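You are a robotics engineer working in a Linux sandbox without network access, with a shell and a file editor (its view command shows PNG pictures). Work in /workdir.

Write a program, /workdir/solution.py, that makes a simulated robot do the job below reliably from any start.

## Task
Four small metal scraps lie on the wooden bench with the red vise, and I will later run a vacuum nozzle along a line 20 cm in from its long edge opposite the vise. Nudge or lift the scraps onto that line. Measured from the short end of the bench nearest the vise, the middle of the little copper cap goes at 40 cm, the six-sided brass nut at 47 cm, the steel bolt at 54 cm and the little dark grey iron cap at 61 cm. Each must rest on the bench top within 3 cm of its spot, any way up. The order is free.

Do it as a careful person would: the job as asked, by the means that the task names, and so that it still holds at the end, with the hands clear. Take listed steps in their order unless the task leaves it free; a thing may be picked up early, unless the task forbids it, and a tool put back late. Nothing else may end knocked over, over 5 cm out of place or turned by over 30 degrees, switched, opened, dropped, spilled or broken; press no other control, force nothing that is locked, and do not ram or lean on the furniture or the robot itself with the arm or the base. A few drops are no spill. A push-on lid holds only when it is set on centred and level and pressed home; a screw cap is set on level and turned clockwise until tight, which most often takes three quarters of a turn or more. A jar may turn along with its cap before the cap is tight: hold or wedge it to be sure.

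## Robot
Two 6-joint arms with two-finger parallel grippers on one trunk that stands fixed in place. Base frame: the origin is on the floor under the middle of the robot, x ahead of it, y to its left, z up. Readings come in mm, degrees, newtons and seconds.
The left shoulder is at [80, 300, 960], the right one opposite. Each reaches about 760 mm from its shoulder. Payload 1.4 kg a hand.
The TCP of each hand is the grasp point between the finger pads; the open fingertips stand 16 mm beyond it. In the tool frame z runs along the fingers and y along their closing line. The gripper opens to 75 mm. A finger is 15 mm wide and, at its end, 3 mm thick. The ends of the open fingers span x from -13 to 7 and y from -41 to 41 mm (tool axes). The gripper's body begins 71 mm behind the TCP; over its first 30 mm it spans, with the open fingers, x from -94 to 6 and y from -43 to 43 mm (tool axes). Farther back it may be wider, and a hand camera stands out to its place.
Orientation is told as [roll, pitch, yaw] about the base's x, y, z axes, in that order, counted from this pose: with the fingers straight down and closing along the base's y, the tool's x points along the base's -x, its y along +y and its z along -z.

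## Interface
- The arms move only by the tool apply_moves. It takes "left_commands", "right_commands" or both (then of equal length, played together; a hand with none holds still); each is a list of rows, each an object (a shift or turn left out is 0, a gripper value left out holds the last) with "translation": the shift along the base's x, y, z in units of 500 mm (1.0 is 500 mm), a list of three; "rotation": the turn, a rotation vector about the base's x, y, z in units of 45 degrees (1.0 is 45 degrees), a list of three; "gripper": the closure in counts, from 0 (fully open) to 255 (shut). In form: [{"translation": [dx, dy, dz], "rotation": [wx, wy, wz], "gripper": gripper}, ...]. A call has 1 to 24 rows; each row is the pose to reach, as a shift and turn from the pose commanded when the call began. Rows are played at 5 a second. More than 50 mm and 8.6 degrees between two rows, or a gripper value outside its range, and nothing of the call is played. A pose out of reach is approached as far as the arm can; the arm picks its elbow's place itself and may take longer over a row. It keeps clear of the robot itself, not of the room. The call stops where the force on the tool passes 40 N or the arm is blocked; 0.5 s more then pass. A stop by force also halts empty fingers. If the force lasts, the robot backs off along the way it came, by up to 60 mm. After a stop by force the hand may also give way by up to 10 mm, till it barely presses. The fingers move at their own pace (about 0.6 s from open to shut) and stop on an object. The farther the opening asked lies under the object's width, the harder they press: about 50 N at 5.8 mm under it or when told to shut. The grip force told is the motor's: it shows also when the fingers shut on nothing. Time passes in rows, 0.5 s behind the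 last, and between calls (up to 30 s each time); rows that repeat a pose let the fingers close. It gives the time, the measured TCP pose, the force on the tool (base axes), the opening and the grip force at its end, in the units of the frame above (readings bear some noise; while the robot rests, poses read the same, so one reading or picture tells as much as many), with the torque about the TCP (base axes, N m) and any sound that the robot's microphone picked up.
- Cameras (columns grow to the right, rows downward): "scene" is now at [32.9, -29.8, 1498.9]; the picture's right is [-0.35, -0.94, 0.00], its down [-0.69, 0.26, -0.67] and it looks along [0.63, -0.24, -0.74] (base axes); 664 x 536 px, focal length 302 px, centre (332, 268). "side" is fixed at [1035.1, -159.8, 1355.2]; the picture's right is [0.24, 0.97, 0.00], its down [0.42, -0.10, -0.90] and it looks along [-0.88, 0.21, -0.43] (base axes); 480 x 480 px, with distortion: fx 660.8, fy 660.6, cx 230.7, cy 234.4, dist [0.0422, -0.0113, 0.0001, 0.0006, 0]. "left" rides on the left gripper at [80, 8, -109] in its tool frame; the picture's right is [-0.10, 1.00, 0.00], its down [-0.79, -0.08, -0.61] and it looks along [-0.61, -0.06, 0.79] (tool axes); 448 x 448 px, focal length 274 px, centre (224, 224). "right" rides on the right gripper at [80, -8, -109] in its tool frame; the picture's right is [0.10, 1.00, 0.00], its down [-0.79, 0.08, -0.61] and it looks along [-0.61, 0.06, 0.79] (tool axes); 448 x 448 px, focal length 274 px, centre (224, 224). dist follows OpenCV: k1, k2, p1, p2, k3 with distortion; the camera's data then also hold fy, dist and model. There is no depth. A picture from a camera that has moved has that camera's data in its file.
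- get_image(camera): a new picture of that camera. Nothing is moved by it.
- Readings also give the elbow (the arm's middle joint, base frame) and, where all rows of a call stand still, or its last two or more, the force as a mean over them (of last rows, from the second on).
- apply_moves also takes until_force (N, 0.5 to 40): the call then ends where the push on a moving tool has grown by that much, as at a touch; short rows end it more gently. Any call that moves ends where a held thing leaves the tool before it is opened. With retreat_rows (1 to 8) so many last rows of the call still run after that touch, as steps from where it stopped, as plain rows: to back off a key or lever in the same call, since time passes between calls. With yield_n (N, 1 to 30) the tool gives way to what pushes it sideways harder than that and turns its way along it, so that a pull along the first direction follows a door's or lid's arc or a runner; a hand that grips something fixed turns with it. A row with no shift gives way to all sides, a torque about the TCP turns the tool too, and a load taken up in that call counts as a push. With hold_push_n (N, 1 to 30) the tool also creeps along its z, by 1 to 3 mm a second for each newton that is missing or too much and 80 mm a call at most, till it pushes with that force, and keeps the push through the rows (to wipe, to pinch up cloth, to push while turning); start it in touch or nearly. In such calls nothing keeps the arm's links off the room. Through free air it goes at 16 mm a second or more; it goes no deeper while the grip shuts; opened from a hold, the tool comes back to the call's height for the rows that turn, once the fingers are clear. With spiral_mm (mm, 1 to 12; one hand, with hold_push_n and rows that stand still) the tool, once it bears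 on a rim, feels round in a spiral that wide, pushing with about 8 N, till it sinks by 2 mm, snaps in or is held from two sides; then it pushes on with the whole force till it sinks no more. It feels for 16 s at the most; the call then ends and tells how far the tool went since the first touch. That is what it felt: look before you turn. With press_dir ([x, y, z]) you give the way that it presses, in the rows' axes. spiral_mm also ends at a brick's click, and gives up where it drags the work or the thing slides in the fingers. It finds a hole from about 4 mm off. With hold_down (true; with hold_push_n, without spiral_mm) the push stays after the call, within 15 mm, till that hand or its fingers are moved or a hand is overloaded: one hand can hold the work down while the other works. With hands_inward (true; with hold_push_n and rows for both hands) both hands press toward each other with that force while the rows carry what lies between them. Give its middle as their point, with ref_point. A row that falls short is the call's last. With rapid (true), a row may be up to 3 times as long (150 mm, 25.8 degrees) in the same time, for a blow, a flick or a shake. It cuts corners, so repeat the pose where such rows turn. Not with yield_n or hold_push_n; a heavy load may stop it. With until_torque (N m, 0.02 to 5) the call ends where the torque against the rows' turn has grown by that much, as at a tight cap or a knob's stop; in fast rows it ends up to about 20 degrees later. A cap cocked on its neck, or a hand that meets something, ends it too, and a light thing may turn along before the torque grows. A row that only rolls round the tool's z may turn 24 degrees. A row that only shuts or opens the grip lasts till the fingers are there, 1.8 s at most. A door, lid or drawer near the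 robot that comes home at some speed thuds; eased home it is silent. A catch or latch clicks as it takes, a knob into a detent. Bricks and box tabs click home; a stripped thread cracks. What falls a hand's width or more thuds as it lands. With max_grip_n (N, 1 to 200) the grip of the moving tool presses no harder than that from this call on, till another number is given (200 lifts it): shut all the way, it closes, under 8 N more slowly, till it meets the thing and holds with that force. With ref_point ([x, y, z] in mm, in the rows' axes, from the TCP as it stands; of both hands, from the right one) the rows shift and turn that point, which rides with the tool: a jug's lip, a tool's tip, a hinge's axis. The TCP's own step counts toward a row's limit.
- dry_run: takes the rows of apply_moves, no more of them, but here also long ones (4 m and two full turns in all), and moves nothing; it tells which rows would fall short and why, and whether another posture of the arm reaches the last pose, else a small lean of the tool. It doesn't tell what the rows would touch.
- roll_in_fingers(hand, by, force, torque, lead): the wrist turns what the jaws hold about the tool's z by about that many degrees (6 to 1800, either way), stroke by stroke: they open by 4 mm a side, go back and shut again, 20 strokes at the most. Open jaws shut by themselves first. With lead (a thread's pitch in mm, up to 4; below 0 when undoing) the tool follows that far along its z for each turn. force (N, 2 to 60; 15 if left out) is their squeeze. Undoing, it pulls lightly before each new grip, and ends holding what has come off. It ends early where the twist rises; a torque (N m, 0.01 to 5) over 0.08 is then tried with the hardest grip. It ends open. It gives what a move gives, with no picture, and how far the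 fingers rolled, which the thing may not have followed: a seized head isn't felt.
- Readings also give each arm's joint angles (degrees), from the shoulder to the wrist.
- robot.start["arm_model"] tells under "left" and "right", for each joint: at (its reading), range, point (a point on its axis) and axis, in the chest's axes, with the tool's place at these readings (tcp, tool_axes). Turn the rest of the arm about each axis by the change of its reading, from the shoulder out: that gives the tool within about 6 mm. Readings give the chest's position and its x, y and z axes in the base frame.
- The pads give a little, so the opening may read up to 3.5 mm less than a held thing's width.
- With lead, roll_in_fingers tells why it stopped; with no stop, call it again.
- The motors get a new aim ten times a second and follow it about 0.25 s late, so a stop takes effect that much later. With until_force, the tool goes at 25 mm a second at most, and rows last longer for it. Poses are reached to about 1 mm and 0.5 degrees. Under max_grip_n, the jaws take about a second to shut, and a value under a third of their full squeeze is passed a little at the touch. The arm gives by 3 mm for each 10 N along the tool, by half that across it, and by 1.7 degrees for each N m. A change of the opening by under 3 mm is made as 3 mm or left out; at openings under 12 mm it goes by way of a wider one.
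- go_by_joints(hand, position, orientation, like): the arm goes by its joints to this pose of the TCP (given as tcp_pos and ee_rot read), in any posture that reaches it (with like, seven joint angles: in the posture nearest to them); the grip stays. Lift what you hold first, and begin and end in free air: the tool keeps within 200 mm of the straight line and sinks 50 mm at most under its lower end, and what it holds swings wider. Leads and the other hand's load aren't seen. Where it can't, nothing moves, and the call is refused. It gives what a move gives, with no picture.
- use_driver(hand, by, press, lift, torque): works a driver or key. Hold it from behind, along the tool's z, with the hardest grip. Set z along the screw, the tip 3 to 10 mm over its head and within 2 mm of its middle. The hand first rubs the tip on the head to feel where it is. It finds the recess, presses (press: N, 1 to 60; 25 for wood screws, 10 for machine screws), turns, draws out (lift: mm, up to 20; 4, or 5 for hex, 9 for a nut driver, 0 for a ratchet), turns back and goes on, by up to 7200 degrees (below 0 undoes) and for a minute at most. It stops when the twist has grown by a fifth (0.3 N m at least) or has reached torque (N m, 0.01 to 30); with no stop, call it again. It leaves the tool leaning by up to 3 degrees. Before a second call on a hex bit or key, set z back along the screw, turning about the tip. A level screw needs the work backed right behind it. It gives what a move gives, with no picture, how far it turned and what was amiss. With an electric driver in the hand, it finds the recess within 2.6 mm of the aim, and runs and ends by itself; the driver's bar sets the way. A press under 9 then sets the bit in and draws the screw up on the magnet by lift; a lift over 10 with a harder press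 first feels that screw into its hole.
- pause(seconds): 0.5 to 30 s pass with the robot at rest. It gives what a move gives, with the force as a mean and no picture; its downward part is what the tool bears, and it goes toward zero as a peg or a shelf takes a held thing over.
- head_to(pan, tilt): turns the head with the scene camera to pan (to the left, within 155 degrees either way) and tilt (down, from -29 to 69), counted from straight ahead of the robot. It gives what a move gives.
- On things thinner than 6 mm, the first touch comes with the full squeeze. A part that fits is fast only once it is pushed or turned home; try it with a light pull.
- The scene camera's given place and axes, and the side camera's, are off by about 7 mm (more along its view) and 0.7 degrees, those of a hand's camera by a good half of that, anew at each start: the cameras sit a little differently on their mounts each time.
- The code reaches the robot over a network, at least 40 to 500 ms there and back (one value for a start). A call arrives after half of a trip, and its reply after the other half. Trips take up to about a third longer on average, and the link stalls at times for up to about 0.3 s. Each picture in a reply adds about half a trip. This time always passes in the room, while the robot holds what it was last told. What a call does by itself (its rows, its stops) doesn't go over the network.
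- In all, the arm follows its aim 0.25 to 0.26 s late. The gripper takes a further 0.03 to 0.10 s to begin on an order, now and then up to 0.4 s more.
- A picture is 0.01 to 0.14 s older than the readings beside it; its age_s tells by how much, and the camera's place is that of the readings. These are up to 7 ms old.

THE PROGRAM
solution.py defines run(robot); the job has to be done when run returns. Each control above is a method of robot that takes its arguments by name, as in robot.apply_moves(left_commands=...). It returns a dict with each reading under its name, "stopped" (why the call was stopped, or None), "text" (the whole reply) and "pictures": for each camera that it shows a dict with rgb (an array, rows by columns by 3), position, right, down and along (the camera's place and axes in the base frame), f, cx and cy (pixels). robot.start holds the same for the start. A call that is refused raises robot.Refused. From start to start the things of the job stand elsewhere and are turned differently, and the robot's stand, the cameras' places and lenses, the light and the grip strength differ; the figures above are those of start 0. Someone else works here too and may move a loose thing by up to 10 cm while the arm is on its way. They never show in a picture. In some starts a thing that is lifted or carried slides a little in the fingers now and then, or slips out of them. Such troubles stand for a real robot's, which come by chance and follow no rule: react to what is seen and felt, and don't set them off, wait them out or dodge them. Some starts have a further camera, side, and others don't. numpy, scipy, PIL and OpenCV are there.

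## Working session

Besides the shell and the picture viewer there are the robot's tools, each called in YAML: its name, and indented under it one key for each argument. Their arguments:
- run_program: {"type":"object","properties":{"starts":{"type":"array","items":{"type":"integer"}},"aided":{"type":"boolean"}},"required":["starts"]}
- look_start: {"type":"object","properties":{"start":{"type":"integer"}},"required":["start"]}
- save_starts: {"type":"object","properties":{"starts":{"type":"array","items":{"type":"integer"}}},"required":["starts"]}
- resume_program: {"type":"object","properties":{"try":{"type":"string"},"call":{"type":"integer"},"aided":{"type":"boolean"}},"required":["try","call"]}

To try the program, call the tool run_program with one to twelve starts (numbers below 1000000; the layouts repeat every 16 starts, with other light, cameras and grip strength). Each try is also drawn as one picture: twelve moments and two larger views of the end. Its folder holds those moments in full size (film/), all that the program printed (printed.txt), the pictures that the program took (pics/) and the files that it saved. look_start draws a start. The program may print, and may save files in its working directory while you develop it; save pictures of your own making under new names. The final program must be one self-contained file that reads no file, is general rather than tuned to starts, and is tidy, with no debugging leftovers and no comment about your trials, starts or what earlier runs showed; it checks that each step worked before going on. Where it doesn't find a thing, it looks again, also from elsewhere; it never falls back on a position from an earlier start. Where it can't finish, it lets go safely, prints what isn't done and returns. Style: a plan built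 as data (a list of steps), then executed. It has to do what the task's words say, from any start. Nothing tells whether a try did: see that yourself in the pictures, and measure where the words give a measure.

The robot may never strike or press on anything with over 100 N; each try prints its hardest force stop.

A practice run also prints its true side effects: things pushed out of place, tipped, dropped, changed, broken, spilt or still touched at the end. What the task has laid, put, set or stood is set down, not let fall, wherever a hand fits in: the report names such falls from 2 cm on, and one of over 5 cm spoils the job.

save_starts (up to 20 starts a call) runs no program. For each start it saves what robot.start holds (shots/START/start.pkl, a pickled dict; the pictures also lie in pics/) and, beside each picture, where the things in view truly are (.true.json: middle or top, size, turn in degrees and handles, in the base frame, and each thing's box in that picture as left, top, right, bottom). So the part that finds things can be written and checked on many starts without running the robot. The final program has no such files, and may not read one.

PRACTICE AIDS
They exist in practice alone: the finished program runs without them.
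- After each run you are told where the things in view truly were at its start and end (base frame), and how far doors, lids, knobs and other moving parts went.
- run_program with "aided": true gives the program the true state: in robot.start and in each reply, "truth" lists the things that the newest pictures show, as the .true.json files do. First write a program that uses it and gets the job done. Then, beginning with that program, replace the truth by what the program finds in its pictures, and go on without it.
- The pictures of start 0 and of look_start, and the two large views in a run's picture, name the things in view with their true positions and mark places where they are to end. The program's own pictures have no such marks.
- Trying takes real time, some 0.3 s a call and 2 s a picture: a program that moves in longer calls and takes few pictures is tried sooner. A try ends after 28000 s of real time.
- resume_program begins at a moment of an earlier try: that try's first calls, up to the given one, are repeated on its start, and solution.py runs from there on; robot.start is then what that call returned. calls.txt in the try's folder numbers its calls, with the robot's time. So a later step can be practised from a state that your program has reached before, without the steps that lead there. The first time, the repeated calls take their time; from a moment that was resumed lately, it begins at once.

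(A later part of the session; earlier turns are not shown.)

View /workdir/z.png

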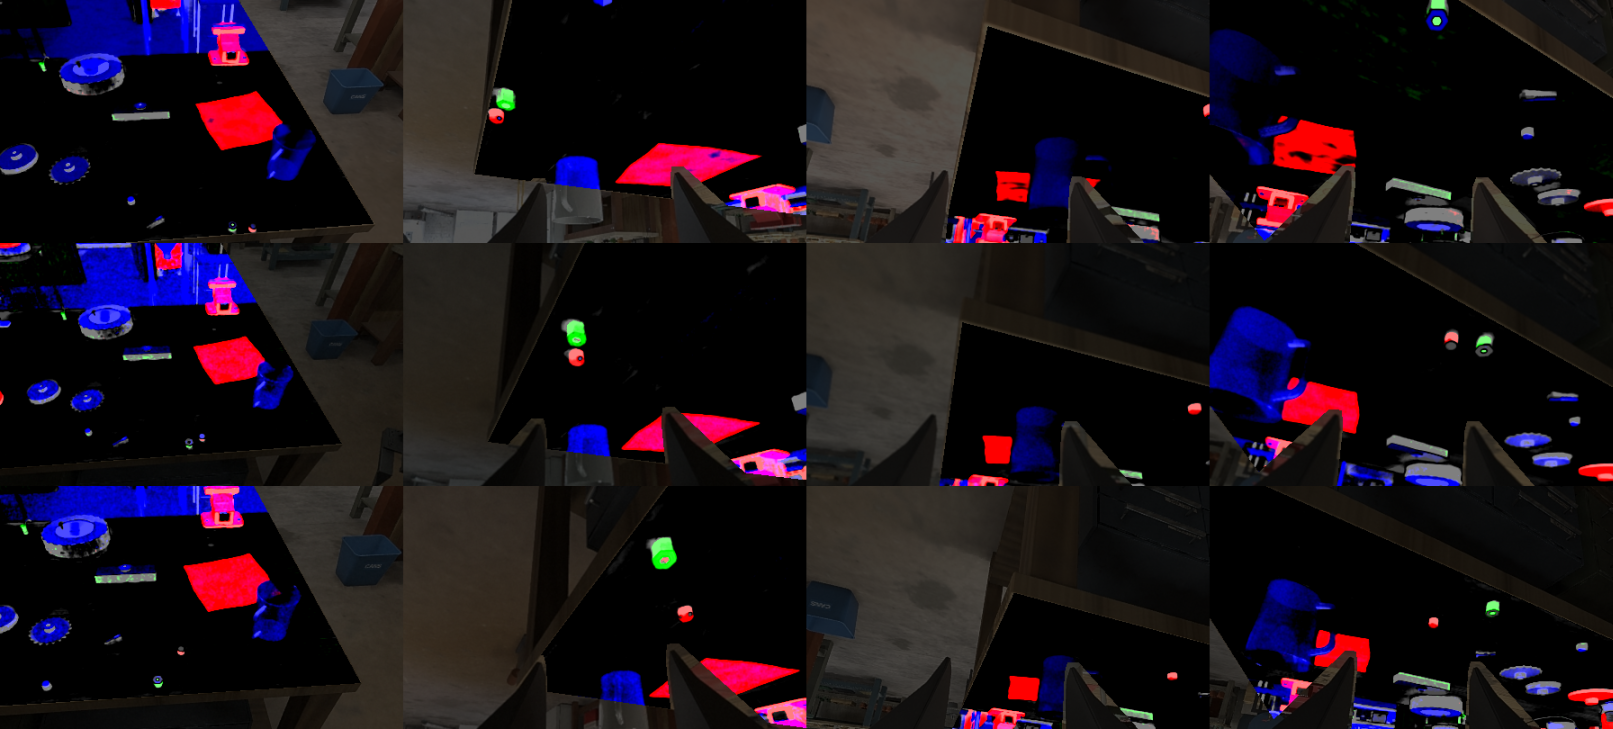

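```bash
cd /workdir && ls -la && cat core_motion.py
```

```text
total 14956
drwxr-xr-x  6 agent agent    4096 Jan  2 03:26 .
drwxr-xr-x 22 root  root     4096 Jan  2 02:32 ..
-rw-r--r--  1 agent agent    3659 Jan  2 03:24 core_bench.py
-rw-r--r--  1 agent agent    8979 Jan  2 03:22 core_motion.py
-rw-r--r--  1 agent agent    1489 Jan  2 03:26 core_see.py
-rw-r--r--  1 agent agent    9775 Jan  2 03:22 core_view.py
-rw-r--r--  1 agent agent    1665 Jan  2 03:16 dev_collect.py
-rw-r--r--  1 agent agent    1725 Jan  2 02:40 kin.py
-rw-r--r--  1 agent agent     617 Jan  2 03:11 lg.py
-rw-r--r--  1 agent agent 2328629 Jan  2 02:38 m0.png
-rw-r--r--  1 agent agent 2321918 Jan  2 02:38 m1.png
-rw-r--r--  1 agent agent 2255884 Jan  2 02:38 m2.png
-rw-r--r--  1 agent agent 2328326 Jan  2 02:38 m3.png
-rw-r--r--  1 agent agent     368 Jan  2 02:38 mont.py
drwxr-xr-x  2 agent agent    4096 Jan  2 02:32 pics
-rw-r--r--  1 agent agent 1266848 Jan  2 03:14 ref.npy
-rw-r--r--  1 agent agent    3316 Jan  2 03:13 ref.py
-rw-r--r--  1 agent agent 3800288 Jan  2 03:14 refrgb.npy
drwxr-xr-x 15 agent agent    4096 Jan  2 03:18 runs
drwxr-xr-x 18 agent agent    4096 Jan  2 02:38 shots
-rw-r--r--  1 agent agent   23902 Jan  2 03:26 sol.py
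-rw-r--r--  1 agent agent   10420 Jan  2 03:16 solution.py
drwxr-xr-x  3 agent agent    4096 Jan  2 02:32 start0
-rw-r--r--  1 agent agent     303 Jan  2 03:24 t_b.py
-rw-r--r--  1 agent agent    1200 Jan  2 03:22 t_cal.py
-rw-r--r--  1 agent agent    1215 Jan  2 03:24 t_col.py
-rw-r--r--  1 agent agent    1711 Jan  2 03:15 t_model.py
-rw-r--r--  1 agent agent     327 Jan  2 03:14 t_pose.py
-rw-r--r--  1 agent agent    2046 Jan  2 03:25 t_stat.py
-rw-r--r--  1 agent agent     925 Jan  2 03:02 v1.py
-rw-r--r--  1 agent agent     794 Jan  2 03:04 v2.py
-rw-r--r--  1 agent agent     514 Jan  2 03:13 v3.py
-rw-r--r--  1 agent agent     735 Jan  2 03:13 v4.py
-rw-r--r--  1 agent agent     480 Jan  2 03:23 v5.py
-rw-r--r--  1 agent agent     494 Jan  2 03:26 v6.py
-rw-r--r--  1 agent agent  837430 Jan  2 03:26 z.png
"""Line up four metal scraps on the bench with the red vise.

Lengths are in mm and angles in degrees, in the robot's base frame unless noted.
"""
from dataclasses import dataclass
from itertools import combinations

import cv2
import numpy as np
from scipy import ndimage
from scipy.optimize import least_squares
from scipy.spatial import cKDTree
from scipy.spatial.transform import Rotation

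# The job: how far from the vise's end of the bench each scrap belongs.
COPPER, NUT, BOLT, IRON = "copper cap", "brass nut", "steel bolt", "iron cap"
SPOT_FROM_END = {COPPER: 400.0, NUT: 470.0, BOLT: 540.0, IRON: 610.0}
LINE_FROM_EDGE = 200.0
ALLOWED_MISS = 30.0
GOOD_MISS = 15.0

# The scraps' rough build.
CAP_RADIUS, CAP_HEIGHT = 10.5, 16.0
BOLT_LENGTH, BOLT_RADIUS = 52.0, 6.0

# The robot.
SIDES = {"left": 1.0, "right": -1.0}
FINGERS_DOWN = np.diag([-1.0, 1.0, -1.0])
FULL_OPENING = 75.0
TIP = np.array([7.0, 0.0, 16.0])      # the fingers' lowest corner, tool axes
PINCH = np.array([0.5, 0.0, 4.0])     # where a scrap sits best between them
FINGER_OUTLINE = [                    # tool z, least tool x, thickness
    (16, 0, 2.5), (0, -8, 4.5), (-12, -16, 6.5), (-32, -30, 15), (-52, -55, 23), (-71, -90, 23)]
LEAST_ELBOW = 22.0
UP = np.array([0.0, 0.0, 1.0])

# The way of working.
WIDE, NARROW, FOLDED = 46.0, 36.0, 14.0
GRIP_N = 25.0
HOVER = 55.0
MOST_ROUNDS = 24


class Setback(Exception):
    """A step didn't work; the robot has to look again and plan anew."""


# ---------------------------------------------------------------- poses

def attitude(yaw, tilt):
    """Tool axes for fingers that close level and lean toward `yaw` by `tilt`."""
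    angles = np.stack(np.broadcast_arrays(yaw, -np.asarray(tilt)), -1)
    return Rotation.from_euler("ZY", angles, degrees=True).as_matrix() @ FINGERS_DOWN


def turn_between(axes_from, axes_to):
    return Rotation.from_matrix(axes_to @ np.swapaxes(axes_from, -1, -2)).as_rotvec(degrees=True)


def heading(angle):
    return np.array([np.cos(np.radians(angle)), np.sin(np.radians(angle))])


def bearing(vector):
    return np.degrees(np.arctan2(vector[..., 1], vector[..., 0]))


def distance(a, b):
    return np.linalg.norm(np.subtract(a, b), axis=-1)


@dataclass
class Pose:
    """Place and axes of a tool; both may be stacks of many poses."""
    pos: np.ndarray
    axes: np.ndarray

    def raised(self, height):
        return Pose(self.pos + height * UP, self.axes)

    def fixed(self, fix):
        """Shifted by the first three numbers and turned in place by the last three."""
        return Pose(self.pos + fix[:3], Rotation.from_rotvec(fix[3:], degrees=True).as_matrix() @ self.axes)

    def carry(self, points):
        """Points given in tool axes, in the base frame."""
        return self.pos[..., None, :] + points @ np.swapaxes(self.axes, -1, -2)

    def way_to(self, other, step=15.0, step_turn=5.0):
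        """Evenly spaced poses on the straight way to `other`, without the first."""
        turn = turn_between(self.axes, other.axes)
        count = int(max(distance(self.pos, other.pos) / step, np.linalg.norm(turn) / step_turn)) + 1
        share = np.arange(1, count + 1)[:, None] / count
        return Pose(self.pos + share * (other.pos - self.pos),
                    Rotation.from_rotvec(share * turn, degrees=True).as_matrix() @ self.axes)


def pinch_pose(xy, yaw, tilt, bench_z):
    """The pose with the fingertips on the bench and a scrap at `xy` between them."""
    axes = attitude(yaw, tilt)
    pos = np.append(xy, 0.0) - axes @ PINCH
    pos[..., 2] = bench_z - (axes @ TIP)[..., 2]
    return Pose(pos, axes)


def finger_points(opening, side):
    """Points on the outside of one finger, in tool axes."""
    depths, backs, thicknesses = np.array(FINGER_OUTLINE[::-1], float).T
    points = []
    for z in np.linspace(depths[0], depths[-1], 12):
        back, thickness = np.interp(z, depths, backs), np.interp(z, depths, thicknesses)
        for x in np.linspace(back, TIP[0], 2 + int((TIP[0] - back) / 18)):
            points += [(x, side * (opening / 2 + y), z) for y in (0.0, thickness)]
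    return np.array(points)


def hand_balls(opening):
    """Balls (middles in tool axes, radii) that stand in for a hand with its wrist and camera."""
    balls = [(*point, 1.0) for side in (-1, 1) for point in finger_points(opening, side)]
    balls += [(x, y, -86, 18) for x in (-79, -44, -9) for y in (-28, 0, 28)]
    balls += [(-44, 0, z, 42) for z in (-125, -160, -200, -240)]
    balls += [(x, 0, -118, 10) for x in (10, 30, 50)] + [(80, y, -114, 16) for y in (-8, 8)]
    balls = np.array(balls, float)
    return balls[:, :3], balls[:, 3]


# ---------------------------------------------------------------- the arms

class Arm:
    """One arm: what it can reach, and moves checked against its readings."""

    def __init__(self, robot, name):
        self.robot, self.name, self.side = robot, name, SIDES[name]
        self.readings = robot.start
        model = robot.start["arm_model"][name]
        chest, chest_axes = np.array(robot.start["chest position"]), np.array(robot.start["chest axes"])
        used = [i for i, axis in enumerate(model["axis"]) if np.any(axis)]
        self.rest_angles = np.array(model["at"])[used]
        self.limits = np.array(model["range"])[used] + [3.0, -3.0]
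        self.limits[2, 0] = LEAST_ELBOW
        self.pivots = chest + np.array(model["point"])[used] @ chest_axes
        self.hinges = np.array(model["axis"])[used] @ chest_axes
        self.rest = Pose(chest + np.array(model["tcp"]) @ chest_axes, (np.array(model["tool_axes"]) @ chest_axes).T)
        self.parking = Pose(np.array([200.0, self.side * 440.0, self.rest.pos[2] + 150.0]),
                            attitude(self.side * 35.0, 10.0))

    @property
    def pose(self):
        turn = Rotation.from_euler("xyz", self.readings[self.name + "_ee_rot"], degrees=True)
        return Pose(np.array(self.readings[self.name + "_tcp_pos"]), turn.as_matrix() @ FINGERS_DOWN)

    @property
    def opening(self):
        return self.readings[self.name + "_width"]

    def outward(self, xy):
        """The yaw in which the arm points when it reaches for `xy`."""
        return bearing(xy - self.pivots[0, :2])

    def reaches(self, poses):
        """Which of a stack of poses the arm can take, by damped Newton steps on its joints."""
        lever = 200.0
        angles = np.tile(self.rest_angles, (len(poses.pos), 1))
        for _ in range(30):
            axes, shift, pivots, hinges = np.eye(3)[None], np.zeros((len(angles), 3)), [], []
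            for pivot, hinge, change in zip(self.pivots, self.hinges, (angles - self.rest_angles).T):
                pivots.append(axes @ pivot + shift)
                hinges.append(axes @ hinge + 0 * shift)
                axes = axes @ Rotation.from_rotvec(change[:, None] * hinge, degrees=True).as_matrix()
                shift = pivots[-1] - axes @ pivot
            pos = axes @ self.rest.pos + shift
            error = np.hstack([poses.pos - pos, lever * np.radians(turn_between(axes @ self.rest.axes, poses.axes))])
            slope = np.stack([np.hstack([np.cross(h, pos - p), lever * h]) for p, h in zip(pivots, hinges)], 1)
            step = np.linalg.solve(slope @ slope.transpose(0, 2, 1) + 25 * np.eye(6), slope @ error[..., None])
            angles = np.clip(angles + np.clip(np.degrees(step[..., 0]), -15, 15), *self.limits.T)
        return np.linalg.norm(error, axis=1) < 0.5

    def play(self, rows, **options):
        self.readings = self.robot.apply_moves(**{self.name + "_commands": rows}, **options)
        if self.readings["stopped"]:
            raise Setback(f"the {self.name} hand {self.readings['stopped']}")

    def move(self, goal, speed=150.0, **options):
        """Go straight to a pose. Friction in the joints leaves the hand some mm off."""
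        start = self.pose
        way = start.way_to(goal, speed / 5, 7.0)
        shifts, turns = way.pos - start.pos, turn_between(start.axes, way.axes)
        done_shift = done_turn = np.zeros(3)
        for first in range(0, len(shifts), 24):
            part = slice(first, first + 24)
            back = Rotation.from_rotvec(done_turn, degrees=True).inv()
            steps = (Rotation.from_rotvec(turns[part], degrees=True) * back).as_rotvec(degrees=True)
            self.play([{"translation": list(shift / 500), "rotation": list(turn / 45)}
                       for shift, turn in zip(shifts[part] - done_shift, steps)], **options)
            done_shift, done_turn = shifts[part][-1], turns[part][-1]

    def settle(self, goal, slack=1.2, tries=6, **options):
        """Go to a pose and make up for what friction leaves of the way."""
        for _ in range(tries):
            self.move(goal, **options)
            if distance(self.pose.pos, goal.pos) < slack:
                break

    def set_opening(self, opening, **options):
        self.play([{"gripper": 255 * (1 - opening / FULL_OPENING)}] * 4, **options)
```

```bash
cd /workdir && cat core_view.py
```

```text
# ---------------------------------------------------------------- cameras

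class View:
    """A picture and its camera's place.

    `fix` is the shift and turn from the told place to the real one. For a hand's camera it turns
    about the TCP and holds for the whole hand, whose joints have more play than the readings show.
    """

    def __init__(self, picture, hand=None, opening=None):
        self.rgb = np.asarray(picture["rgb"])
        self.told_pos = np.array(picture["position"], float)
        self.told_axes = Rotation.from_matrix(np.array([picture[k] for k in ("right", "down", "along")]).T).as_matrix()
        self.focal, self.middle = picture["f"], np.array([picture["cx"], picture["cy"]]) - 0.5
        self.hand, self.opening = hand, opening
        self.mount = np.zeros(3)
        self.fix = np.zeros(6)

    @property
    def camera(self):
        pivot = self.told_pos if self.hand is None else self.hand.pos
        turn = Rotation.from_rotvec(self.fix[3:], degrees=True).as_matrix()
        lever = self.told_pos + self.told_axes @ self.mount - pivot
        return Pose(pivot + self.fix[:3] + turn @ lever, turn @ self.told_axes)

    def pixels(self, points):
        camera = self.camera
        local = (points - camera.pos) @ camera.axes
        return self.middle + self.focal * local[..., :2] / np.maximum(local[..., 2:], 1e-3)

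    def hand_pixels(self, points):
        """Where points of the camera's own hand, given in tool axes, show."""
        return self.pixels(self.hand.fixed(self.fix).carry(points))

    def ground(self, pixels, z):
        """Where the rays through pixels meet the level z; far away for rays that never do."""
        camera, slopes = self.camera, (pixels - self.middle) / self.focal
        rays = np.concatenate([slopes, np.ones_like(slopes[..., :1])], -1) @ camera.axes.T
        return camera.pos[:2] + rays[..., :2] * (z - camera.pos[2]) / np.minimum(rays[..., 2:], -1e-3)

    def sample(self, image, points):
        """The values of an image of this view at a 2-D array of points; 0 outside of it."""
        pixels = np.clip(self.pixels(points), -1e4, 1e4).astype(np.float32)
        return cv2.remap(image, pixels[..., 0], pixels[..., 1], cv2.INTER_LINEAR)

    def open_sight(self, margin=4):
        """1 where the picture isn't covered by the camera's own hand."""
        sight = np.ones(self.rgb.shape[:2], np.uint8)
        if self.hand is not None:
            body = np.array([(x, y, z) for x in (-94, 6) for y in (-60, 60) for z in (-64, -85)], float)
            for part in (finger_points(self.opening, -1), finger_points(self.opening, 1), body):
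                cv2.fillConvexPoly(sight, cv2.convexHull(self.hand_pixels(part).round().astype(np.int32)), 0)
        return cv2.erode(sight, np.ones((2 * margin + 1,) * 2, np.uint8))


def find_mount(views):
    """How far a hand's camera sits off its told place, from where the fingertips show."""
    view, zoom = views[0], 4
    grey = np.max([v.rgb.mean(2, dtype=np.float32) for v in views], axis=0)
    tips = np.array([(6.5, side * (view.opening / 2 + 1.0), 15.7) for side in (-1, 1)])
    found = []
    for corner in view.hand_pixels(tips).astype(int) - 25:
        patch = cv2.resize(grey[corner[1]:corner[1] + 60, corner[0]:corner[0] + 50], None,
                           fx=zoom, fy=zoom, interpolation=cv2.INTER_CUBIC)
        labels, _ = ndimage.label(patch < np.mean(np.percentile(patch, [3, 60])))
        rows, cols = np.nonzero(labels == np.bincount(labels[-1], minlength=2)[1:].argmax() + 1)
        apex = np.array([cols[rows < rows.min() + 2 * zoom].mean() + 0.5, rows.min()])
        found.append(corner + apex / zoom - 0.5)

    def misfit(mount):
        view.mount = mount
        return (view.hand_pixels(tips) - found).ravel()
    fit = least_squares(misfit, np.zeros(3))
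    print(fit.x, fit.fun[1])
    return fit.x


class Chart:
    """A level grid over the robot's workplace, for pictures as seen from straight above."""

    def __init__(self, cell):
        self.cell, self.origin = cell, np.array([200.0, -750.0])
        self.xy = self.origin + cell * np.stack(np.indices((int(750 / cell), int(1400 / cell))), -1)

    def at(self, z):
        return np.dstack([self.xy, np.full(self.xy.shape[:2], z)])

    def grain(self, view, z):
        """The pattern at level z, free of lighting, and how finely it is seen (pixels a mm)."""
        points, eye = self.at(z), view.camera.pos
        away = distance(points, eye)
        steepness = (eye[2] - z) / away
        seen = ((view.sample(view.open_sight(), points) > 0) & (steepness > 0.25)).astype(np.float32)
        grey = cv2.GaussianBlur(np.log(view.rgb.mean(2, dtype=np.float32) + 20), (0, 0), 0.7)
        grey = view.sample(grey, points) * seen
        fine, coarse = (cv2.GaussianBlur(grey, (0, 0), s) / (cv2.GaussianBlur(seen, (0, 0), s) + 1e-6)
                        for s in (1.0, 5.0))
        return np.clip(fine - coarse, -0.1, 0.1) * seen, seen * view.focal * np.sqrt(steepness) / away

    def matches(self, grain, seen, reference, search, most=400):
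        """Where patches of one pattern lie, and where they lie in another."""
        half, margin = 13, int(search / self.cell)
        border = half + margin
        whole = ndimage.minimum_filter(seen, 2 * half + 1)[border:-border, border:-border]
        stride = max(5, int(np.sqrt(whole.sum() / most)))
        found = []
        for row, col in border + stride * np.argwhere(whole[::stride, ::stride]):
            fit = cv2.matchTemplate(reference[row - border:row + border + 1, col - border:col + border + 1],
                                    grain[row - half:row + half + 1, col - half:col + half + 1], cv2.TM_CCOEFF_NORMED)
            r, c = np.unravel_index(fit.argmax(), fit.shape)
            if fit[r, c] > 0.55 and 0 < r < 2 * margin and 0 < c < 2 * margin:
                before, after = fit[[r - 1, r], [c, c - 1]], fit[[r + 1, r], [c, c + 1]]
                sharpness = 2 * fit[r, c] - before - after
                if sharpness.min() > 0.01:
                    shift = np.array([r, c]) - margin + (after - before) / sharpness / 2
                    found.append([self.xy[row, col], self.xy[row, col] + self.cell * shift])
        return np.reshape(found, (-1, 2, 2))


def at_level(xy, z):
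    return np.concatenate([xy, np.full(np.shape(xy)[:-1] + (1,), z)], -1)


def agreeing(found, slack):
    """Those matches that one smooth mapping explains."""
    if len(found) < 12:
        return found[:0]
    _, good = cv2.findHomography(found[:, 0], found[:, 1], cv2.RANSAC, slack, maxIters=5000)
    return found[:0] if good is None or good.sum() < 12 else found[good.ravel() > 0]


def rough_bench_height(views_by_hand, levels):
    """The level at which the pictures of each hand show the same pattern."""
    chart = Chart(6.0)

    def agreement(z):
        return sum(np.sum(a * b) for views in views_by_hand
                   for a, b in combinations([chart.grain(view, z)[0] for view in views], 2))
    return max(levels, key=agreement)


def adjust_together(scene, hand_views, bench_z):
    """Fix all views and the bench's height so that they agree on its top. Drops views that don't."""
    values = np.append(bench_z, np.zeros(6 + 6 * len(hand_views)))
    usual = np.repeat([4.0, 0.4] + [6.0, 2.5] * len(hand_views), 3)
    views = [scene] + hand_views

    def misfit(values):
        for view, fix in zip(views, values[1:].reshape(-1, 6)):
            view.fix = fix
        gaps = [view.pixels(at_level(scene.ground(in_scene, values[0]), values[0])) - in_view
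                for view, in_view, in_scene in pairs]
        return np.concatenate([np.ravel(gap) / slack for gap in gaps] + [values[1:] / usual])

    for cell, search, slack in ((3.0, 75.0, 4.0), (2.0, 16.0, 1.5), (1.5, 6.0, 1.0)):
        chart, z, pairs = Chart(cell), values[0], []
        reference, _ = chart.grain(scene, z)
        for view in hand_views:
            grain, fineness = chart.grain(view, z)
            found = at_level(agreeing(chart.matches(grain, fineness > 0, reference, search), slack), z)
            if len(found):
                pairs.append((view, view.pixels(found[:, 0]), scene.pixels(found[:, 1])))
        print([len(p[1]) for p in pairs])
        if len(pairs) < 3:
            raise Setback("the pictures of the bench don't fit together")
        values = least_squares(misfit, values, x_scale=np.append(5.0, usual)).x
        misfit(values)
    return values[0], [view for view, _, _ in pairs]


class Pattern:
    """The bench top's grain and stains: the common ruler for all later pictures."""

    def __init__(self, views, bench_z):
        self.chart, self.z = Chart(1.5), bench_z
        grains, fineness = map(np.array, zip(*(self.chart.grain(view, bench_z) for view in views)))
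        self.grain = (np.sum(grains * fineness ** 2, 0) / (np.sum(fineness ** 2, 0) + 1e-9)).astype(np.float32)

    def place(self, view):
        """Fix a view so that it agrees with the pattern; tells whether that worked."""
        guess, usual = view.fix, np.repeat([6.0, 1.5], 3)
        for search, slack in ((27.0, 2.5), (9.0, 1.0), (4.5, 0.8)):
            grain, fineness = self.chart.grain(view, self.z)
            found = at_level(agreeing(self.chart.matches(grain, fineness > 0, self.grain, search), slack), self.z)
            if not len(found):
                view.fix = guess
                return False
            pixels = view.pixels(found[:, 0])

            def misfit(fix):
                view.fix = fix
                return np.append((view.pixels(found[:, 1]) - pixels) / slack, (fix - guess) / usual)
            view.fix = least_squares(misfit, view.fix, loss="soft_l1").x
        view.n=len(found)
        return True
```

```bash
cd /workdir && cat core_bench.py core_see.py dev_collect.py lg.py t_cal.py t_b.py t_col.py
```

```text
# ---------------------------------------------------------------- the bench

@dataclass
class Bench:
    """The bench top: its height, the corner that the job measures from, and the ways from there."""
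    z: float
    corner: np.ndarray
    inward: np.ndarray
    along: np.ndarray

    def spot(self, name):
        return self.corner + LINE_FROM_EDGE * self.inward + SPOT_FROM_END[name] * self.along

    def inset(self, xy):
        """How far a place lies inside of the near edge and the vise's end."""
        return np.minimum((xy - self.corner) @ self.inward, (xy - self.corner) @ self.along)


def shared_steps(views, z, origin, across, along, offsets, places):
    """The colour step across lines at level z, as far as all views that see a place show it.

    The top's own edges lie at the same place in every view; things above or below it don't.
    """
    points = at_level(origin + offsets[:, None, None] * across + places[None, :, None] * along, z)
    steps = []
    for view in views:
        colour = cv2.GaussianBlur(view.sample(view.rgb, points).astype(np.float32), (5, 5), 1.0)
        seen = ndimage.minimum_filter(view.sample(view.open_sight(), points), 7) > 0
        step = np.linalg.norm(np.gradient(colour, axis=0), axis=2) / (colour.mean(2) + 100)
        steps.append(np.where(seen, step, np.inf))
    steps = np.sort(steps, axis=0)
    count = np.isfinite(steps).sum(0)
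    return np.where(count >= 2, np.take_along_axis(steps, count[None] // 4, 0)[0], 0.0)


def find_long_edge(views, z):
    """A point of the edge that faces the robot, and the way in from it."""
    offsets, places = np.arange(200.0, 700.0, 2.0), np.arange(-300.0, 400.0, 4.0)
    steps = shared_steps(views, z, np.zeros(2), heading(0), heading(90), offsets, places)

    def best_line(angle):
        rows = np.arange(len(offsets))[:, None] - np.tan(np.radians(angle)) * places / 2.0
        strength = ndimage.map_coordinates(steps, [rows, np.indices(steps.shape)[1]], order=1).mean(1)
        return strength.max(), offsets[strength.argmax()], angle
    _, offset, angle = max(map(best_line, np.arange(-20.0, 20.0, 0.1)))
    return np.array([offset, 0.0]), heading(angle)


def find_vise(scene, z, edge, inward):
    """The foot of the largest deep red thing that stands on the far half of the bench."""
    red, green, blue = scene.rgb.astype(float).transpose(2, 0, 1)
    labels, count = ndimage.label(ndimage.binary_closing(red > 1.8 * np.maximum(green, blue) + 10, iterations=2))
    feet = []
    for label in range(1, count + 1):
        rows, cols = np.nonzero(labels == label)
        foot = scene.ground(np.array([cols.mean(), rows.max()]), z)
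        if len(rows) > 150 and 550 < (foot - edge) @ inward < 1000 and np.linalg.norm(foot - edge) < 1250:
            feet.append((len(rows), *foot))
    if not feet:
        raise Setback("the red vise isn't in sight")
    print(feet)
    return np.array(max(feet)[1:])


def find_bench(views, z):
    edge, inward = find_long_edge(views, z)
    leftward = np.array([-inward[1], inward[0]])
    vise = (find_vise(views[0], z, edge, inward) - edge) @ leftward
    along = -np.sign(vise) * leftward
    offsets = -abs(vise) + np.arange(-450.0, 0.0, 2.0)
    strength = shared_steps(views, z, edge, along, inward, offsets, np.arange(10.0, 500.0, 4.0))
    strength = np.median(strength, axis=1)
    print('end',strength.max(), np.median(strength), strength[abs(offsets-offsets[strength.argmax()])>10].max())
    if strength.max() < 2.5 * np.median(strength):
        raise Setback("the bench's short end doesn't show")
    return Bench(z, edge + offsets[strength.argmax()] * along, inward, along)


# ---------------------------------------------------------------- things on the bench

def ramp(values, low, high):
    return np.clip((values - low) / (high - low), 0.0, 1.0)


def colour_cues(view, bench):
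    """For each pixel, how coppery, brassy, grey, dark and bright it is beside the wood (0 to 1),
    and whether it looks at the bench top at all."""
    ground = view.ground(np.stack(np.indices(view.rgb.shape[:2])[::-1], -1), bench.z)
    on_top = (bench.inset(ground) > 2.0) & (view.open_sight() > 0)
    near = on_top & (distance(ground, bench.spot(NUT)) < 400)
    logs = np.log(cv2.GaussianBlur(view.rgb.astype(np.float32), (0, 0), 0.7) + 8)
    wood = near & (view.rgb.max(2) < 250)
    logs -= np.median(logs[wood if wood.sum() > 2000 else near], axis=0)
    redness, yellowness, light = logs[..., 0] - logs[..., 1], logs[..., 1] - logs[..., 2], logs.mean(2)
    window = int(40 * view.focal / np.median(distance(at_level(ground[near], bench.z), view.camera.pos)))
    coded = np.clip(128 + 60 * np.where(on_top, light, 0), 0, 255).astype(np.uint8)
    light -= (cv2.medianBlur(coded, 2 * window + 1) - 128.0) / 60
    hue = redness - 0.45 * yellowness
    cues = np.dstack([ramp(hue, 0.07, 0.15) * ramp(redness, 0.05, 0.15),
                      ramp(-hue, 0.02, 0.10) * ramp(yellowness, 0.1, 0.25),
                      ramp(-yellowness, 0.10, 0.20), ramp(-light, 0.35, 0.8), ramp(light, 0.2, 0.45)])
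    return (cues * on_top[..., None]).astype(np.float32), on_top

import pickle
def run(robot):
    arms={h:Arm(robot,h) for h in SIDES}; log=[]
    def pic(c,tag):
        o=robot.get_image(camera=c); p=dict(o['pictures'][c]); p['rgb']=cv2.imencode('.png',p['rgb'])[1]
        a=arms.get(c); log.append(dict(tag=tag,cam=c,pic=p,truth=o['truth'],pos=a and a.pose.pos,axes=a and a.pose.axes,opening=a and a.opening)); return o
    for a in arms.values():
        a.move(Pose(a.pose.pos+150*UP,attitude(0,10))); a.move(a.parking)
    robot.head_to(pan=-5,tilt=48)
    T={t['name']:t for t in pic('scene','scene')['truth']}
    for a in arms.values():
        s=a.side; z=a.rest.pos[2]
        for (x,y,dz,yaw,tilt) in ((290,470,210,-10,35),(330,170,235,-20,35),(400,50,190,-55,38),(370,120,180,20,38)):
            P=Pose(np.array([x,s*y,z+dz]),attitude(s*yaw,tilt))
            a.move(P); pic(a.name,'survey')
        a.set_opening(WIDE)
        for n in (('copper end cap','flare nut') if s<0 else ('ten millimeter bolt','iron end cap')):
            c=np.array(T[n]['centre'][:2]); yaw=a.outward(c)+(-25 if n[0] in 'ct' else 0)
            for tilt in range(int(np.random.default_rng(int(c[0])).choice([20,30,40])),56,5):
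                P=pinch_pose(c,yaw,tilt,900)
                if a.reaches(Pose(P.raised(32).pos[None],P.axes[None]))[0]: break
            hi=Pose(np.r_[(P.pos[:2]*.8+.2*a.pivots[0,:2])+[0,30*(s<0)],1020],P.axes)
            a.move(hi); a.move(Pose(P.pos+np.r_[-15*heading(yaw),50],P.axes)); pic(a.name,n); a.move(P.raised(32)); pic(a.name,n); a.move(hi)
        a.move(Pose(np.array([280,s*200,z+170]),attitude(0,15))); a.move(a.parking)
    pic('scene','scene2')
    pickle.dump(log,open('log.pkl','wb'))
import pickle,cv2,numpy as np,glob
def load(d):
    L=pickle.load(open(d+'/log.pkl','rb'))
    for e in L: e['pic']['rgb']=cv2.imdecode(e['pic']['rgb'],1)
    return L
def sheet(ims,cols,fn='z.png',k=1):
    h=max(i.shape[0] for i in ims); w=max(i.shape[1] for i in ims); rows=-(-len(ims)//cols)
    o=np.zeros((rows*h,cols*w,3),np.uint8)
    for n,i in enumerate(ims):
        if i.ndim==2: i=np.dstack([i]*3)
        o[n//cols*h:n//cols*h+i.shape[0],n%cols*w:n%cols*w+i.shape[1]]=i
    if k!=1: o=cv2.resize(o,None,fx=k,fy=k,interpolation=cv2.INTER_AREA if k<1 else cv2.INTER_CUBIC)
    cv2.imwrite(fn,o[:,:,::-1])
from lg import *; from sol import *; import sys,time
np.set_printoptions(precision=1,suppress=True,linewidth=200)
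def corner(T):
    t=[t for t in T if 'bench top' in t['name']][0]['top']; return np.array([t[0]-475,t[1]-950])
def views(L):
    V=[]
    for e in L:
        v=View(e['pic'],None if e['pos'] is None else Pose(e['pos'],e['axes']),e['opening']); v.cam=e['cam']; v.tag=e['tag']; v.truth=e['truth']; V.append(v)
    return V
if __name__=='__main__':
  for d in sys.argv[1:]:
    V=views(load(d)); t=time.time(); S={}
    for h in SIDES:
        S[h]=[v for v in V if v.cam==h and v.tag=='survey']; m=find_mount(S[h])
        for v in V:
            if v.cam==h: v.mount=m
    z=rough_bench_height(S.values(),np.arange(735,1000,10.))
    z2,good=adjust_together(V[0],S['left']+S['right'],z); print(d,z,round(z2,2),round(time.time()-t,1),V[0].fix)
    pat=Pattern([V[0]]+good,z2); last={}
    for v in V[1:]:
        if v.tag!='survey':
            v.fix=last.get(v.cam,V[0].fix); ok=pat.place(v)
        else: ok=None
        if len(sys.argv)<4 or ok==False: print('  ',v.cam,v.tag[:6],ok,v.fix,getattr(v,'n',''))
        last[v.cam]=v.fix
    pickle.dump((V,z2),open(d+'/views.pkl','wb'))
from t_cal import *
for d in sys.argv[1:]:
    V,z=pickle.load(open(d+'/views.pkl','rb')); t=time.time()
    b=find_bench([v for v in V if v.tag in('scene','survey')],z); print(d,b.corner-corner(V[0].truth),round(bearing(b.inward),2),round(time.time()-t,1))
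    pickle.dump(b,open(d+'/bench.pkl','wb'))
from t_cal import *
# silhouettes of the true scraps, for colour statistics
def true_items(v,b):
    c=corner(v.truth if any('bench top' in t['name'] for t in v.truth) else v.T0); out={}
    for t in v.truth:
        if 'centre' in t and 'size' in t:
            d=np.array(t['centre'][:2])-c; out[t['name']]=(b.corner+d[0]*b.inward+d[1]*b.along,t['yaw']+bearing(b.inward),t['size'])
    return out
NAMES={'copper end cap':COPPER,'flare nut':NUT,'ten millimeter bolt':BOLT,'iron end cap':IRON}
def loadv(d):
    V,z=pickle.load(open(d+'/views.pkl','rb')); b=pickle.load(open(d+'/bench.pkl','rb'))
    for v in V: v.T0=V[0].truth
    return V,b
if __name__=='__main__':
  ims=[]
  for d in sorted(glob.glob('runs/006_*')):
    V,b=loadv(d)
    for n in NAMES:
        hv=[v for v in V if v.tag==n][0]
        for v in [V[0],[v for v in V if v.cam==hv.cam][1],hv]:
            it=true_items(v,b)
            if n not in it: ims.append(np.zeros((100,100,3),np.uint8)); continue
            P=np.r_[it[n][0],b.z+8]; u=v.pixels(P); k=100/(60*v.focal/distance(P,v.camera.pos))
            ims.append(cv2.warpAffine(v.rgb,np.array([[k,0,50-k*u[0]],[0,k,50-k*u[1]]]),(100,100),flags=cv2.INTER_CUBIC))
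  sheet(ims,12,k=1.2)
```

```bash
cd /workdir && cat t_stat.py v6.py; python t_col.py; nproc; cat shots/1/pics/*scene.true.json | head -c 2500
```

```text
from t_col import *
def sil(v,name,xy,yaw,z,grow=0):
    a=np.arange(0,360,20.); ring=heading(a).T
    if 'bolt' in name:
        d=heading(yaw); n=heading(yaw+90)
        P=np.array([np.r_[xy+d*s+n*(5+grow)*c[0],z+7+(5+grow)*c[1]] for s in (-24-grow,24+grow) for c in ring])
    else: P=np.vstack([at_level(xy+(10+grow)*ring,z+h) for h in (-grow,15+grow)])
    m=np.zeros(v.rgb.shape[:2],np.uint8); u=v.pixels(P)
    if abs(u).max()<2000: cv2.fillConvexPoly(m,cv2.convexHull(u.round().astype(np.int32)),1)
    return m>0
def onbench(v,b):
    g=v.ground(np.stack(np.indices(v.rgb.shape[:2])[::-1],-1),b.z); d=(g-b.corner)
    return (b.inset(g)>3)&(d@b.inward<330)&(d@b.along<900)&(v.open_sight()>0),g
if __name__=='__main__':
  C={'wood':(0,160,0),'copper end cap':(255,0,0),'flare nut':(220,180,0),'ten millimeter bolt':(0,120,255),'iron end cap':(0,0,0)}
  ims=[]
  for d in sorted(glob.glob('runs/006_*'))[:8]:
    V,b=loadv(d)
    for cam in ('scene','left','right'):
      im=np.full((400,260,3),255,np.uint8); pts={k:[] for k in C}
      for v in V:
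        if v.cam!=cam: continue
        ok,g=onbench(v,b); it=true_items(v,b); L=np.log(cv2.GaussianBlur(v.rgb.astype(np.float32),(0,0),.7)+8)
        F=np.dstack([L[...,0]-L[...,1],L[...,1]-L[...,2],L.mean(2)]); good=ok&(v.rgb.max(2)<250)
        if good.sum()<500: continue
        F=F-np.median(F[good],0); w=ok&((g-b.corner)@b.inward<170)&((g-b.corner)@b.along>300)
        for n in NAMES:
            if n in it:
                w&=~sil(v,n,*it[n][:2],b.z,7); pts[n].append(F[sil(v,n,*it[n][:2],b.z,-1.5)&ok])
        pts['wood'].append(F[w][::3])
      for k in C:
        P=np.vstack(pts[k]); P=P[::max(1,len(P)//(30000 if k=='wood' else 900))]
        x=np.clip((P[:,1]+.8)*120,0,259).astype(int)
        im[np.clip(130-P[:,0]*170,0,199).astype(int),x]=C[k]; im[np.clip(260-P[:,2]*70,200,399).astype(int),x]=C[k]
      im[130]=im[260]=200; im[:,96]=200; im[:,0]=0; im[0]=0; cv2.putText(im,d[9:]+cam,(100,15),0,.45,(0,0,0)); ims.append(im)
  sheet(ims[:6]+ims[12:18]+ims[18:24],6)
from t_col import *
ims=[]
def comp(c): return (255*np.clip(np.dstack([c[...,0]+.5*c[...,3],c[...,1]+.5*c[...,3],c[...,2]+.5*c[...,3]])+.3*c[...,4:5],0,1)).astype(np.uint8)
for d in ('runs/006_start0','runs/006_start37','runs/006_start127'):
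    V,b=loadv(d); S=[v for v in V if v.tag in('scene','survey')]
    for i in (0,3,5,6):
        c,ok=colour_cues(S[i],b); im=comp(c); im[~ok]//=1; im[~ok]=S[i].rgb[~ok]//3
        ims.append(im[80:350,120:568] if i==0 else im[:270])
sheet(ims,4,k=.9)
2
{"time_s": 0.0, "things": [{"name": "copper end cap", "centre": [544.0, -229.0, 908.0], "size": [20.0, 20.0, 15.0], "yaw": -49.0, "tilt": 0, "foot_top_z": [900.0, 915.0], "box": [323, 235, 330, 242]}, {"name": "island bench top", "top": [875.0, 400.0, 900.0], "size": [1840.0, 910.0], "yaw": 90.0}, {"name": "flare nut", "centre": [504.0, -118.0, 909.0], "size": [24.0, 21.0, 18.0], "yaw": 126.0, "tilt": 0, "foot_top_z": [900.0, 918.0], "box": [292, 253, 300, 263]}, {"name": "ten millimeter bolt", "centre": [619.0, 62.0, 908.0], "size": [52.0, 18.0, 15.0], "yaw": 120.0, "tilt": 0, "foot_top_z": [900.0, 916.0], "box": [218, 242, 234, 256]}, {"name": "iron end cap", "centre": [524.0, 184.0, 908.0], "size": [21.0, 21.0, 16.0], "yaw": -109.0, "tilt": 0, "foot_top_z": [900.0, 916.0], "box": [179, 283, 190, 293]}, {"name": "oil measuring jug", "centre": [585.0, -352.0, 965.0], "size": [157.0, 107.0, 130.0], "yaw": 130.0, "tilt": 0, "foot_top_z": [900.0, 1030.0], "box": [345, 172, 382, 227]}, {"name": "greasy sprocket", "centre": [650.0, 250.0, 910.0], "size": [120.0, 120.0, 20.0], "yaw": 90.0, "tilt": 0, "foot_top_z": [900.0, 920.0], "box": [133, 246, 180, 280]}, {"name": "greasy pulley", "centre": [700.0, 410.0, 916.0], "size": [106.0, 106.0, 32.0], "yaw": 90.0, "tilt": 0, "foot_top_z": [900.0, 932.0], "box": [67, 248, 117, 283]}]}
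```

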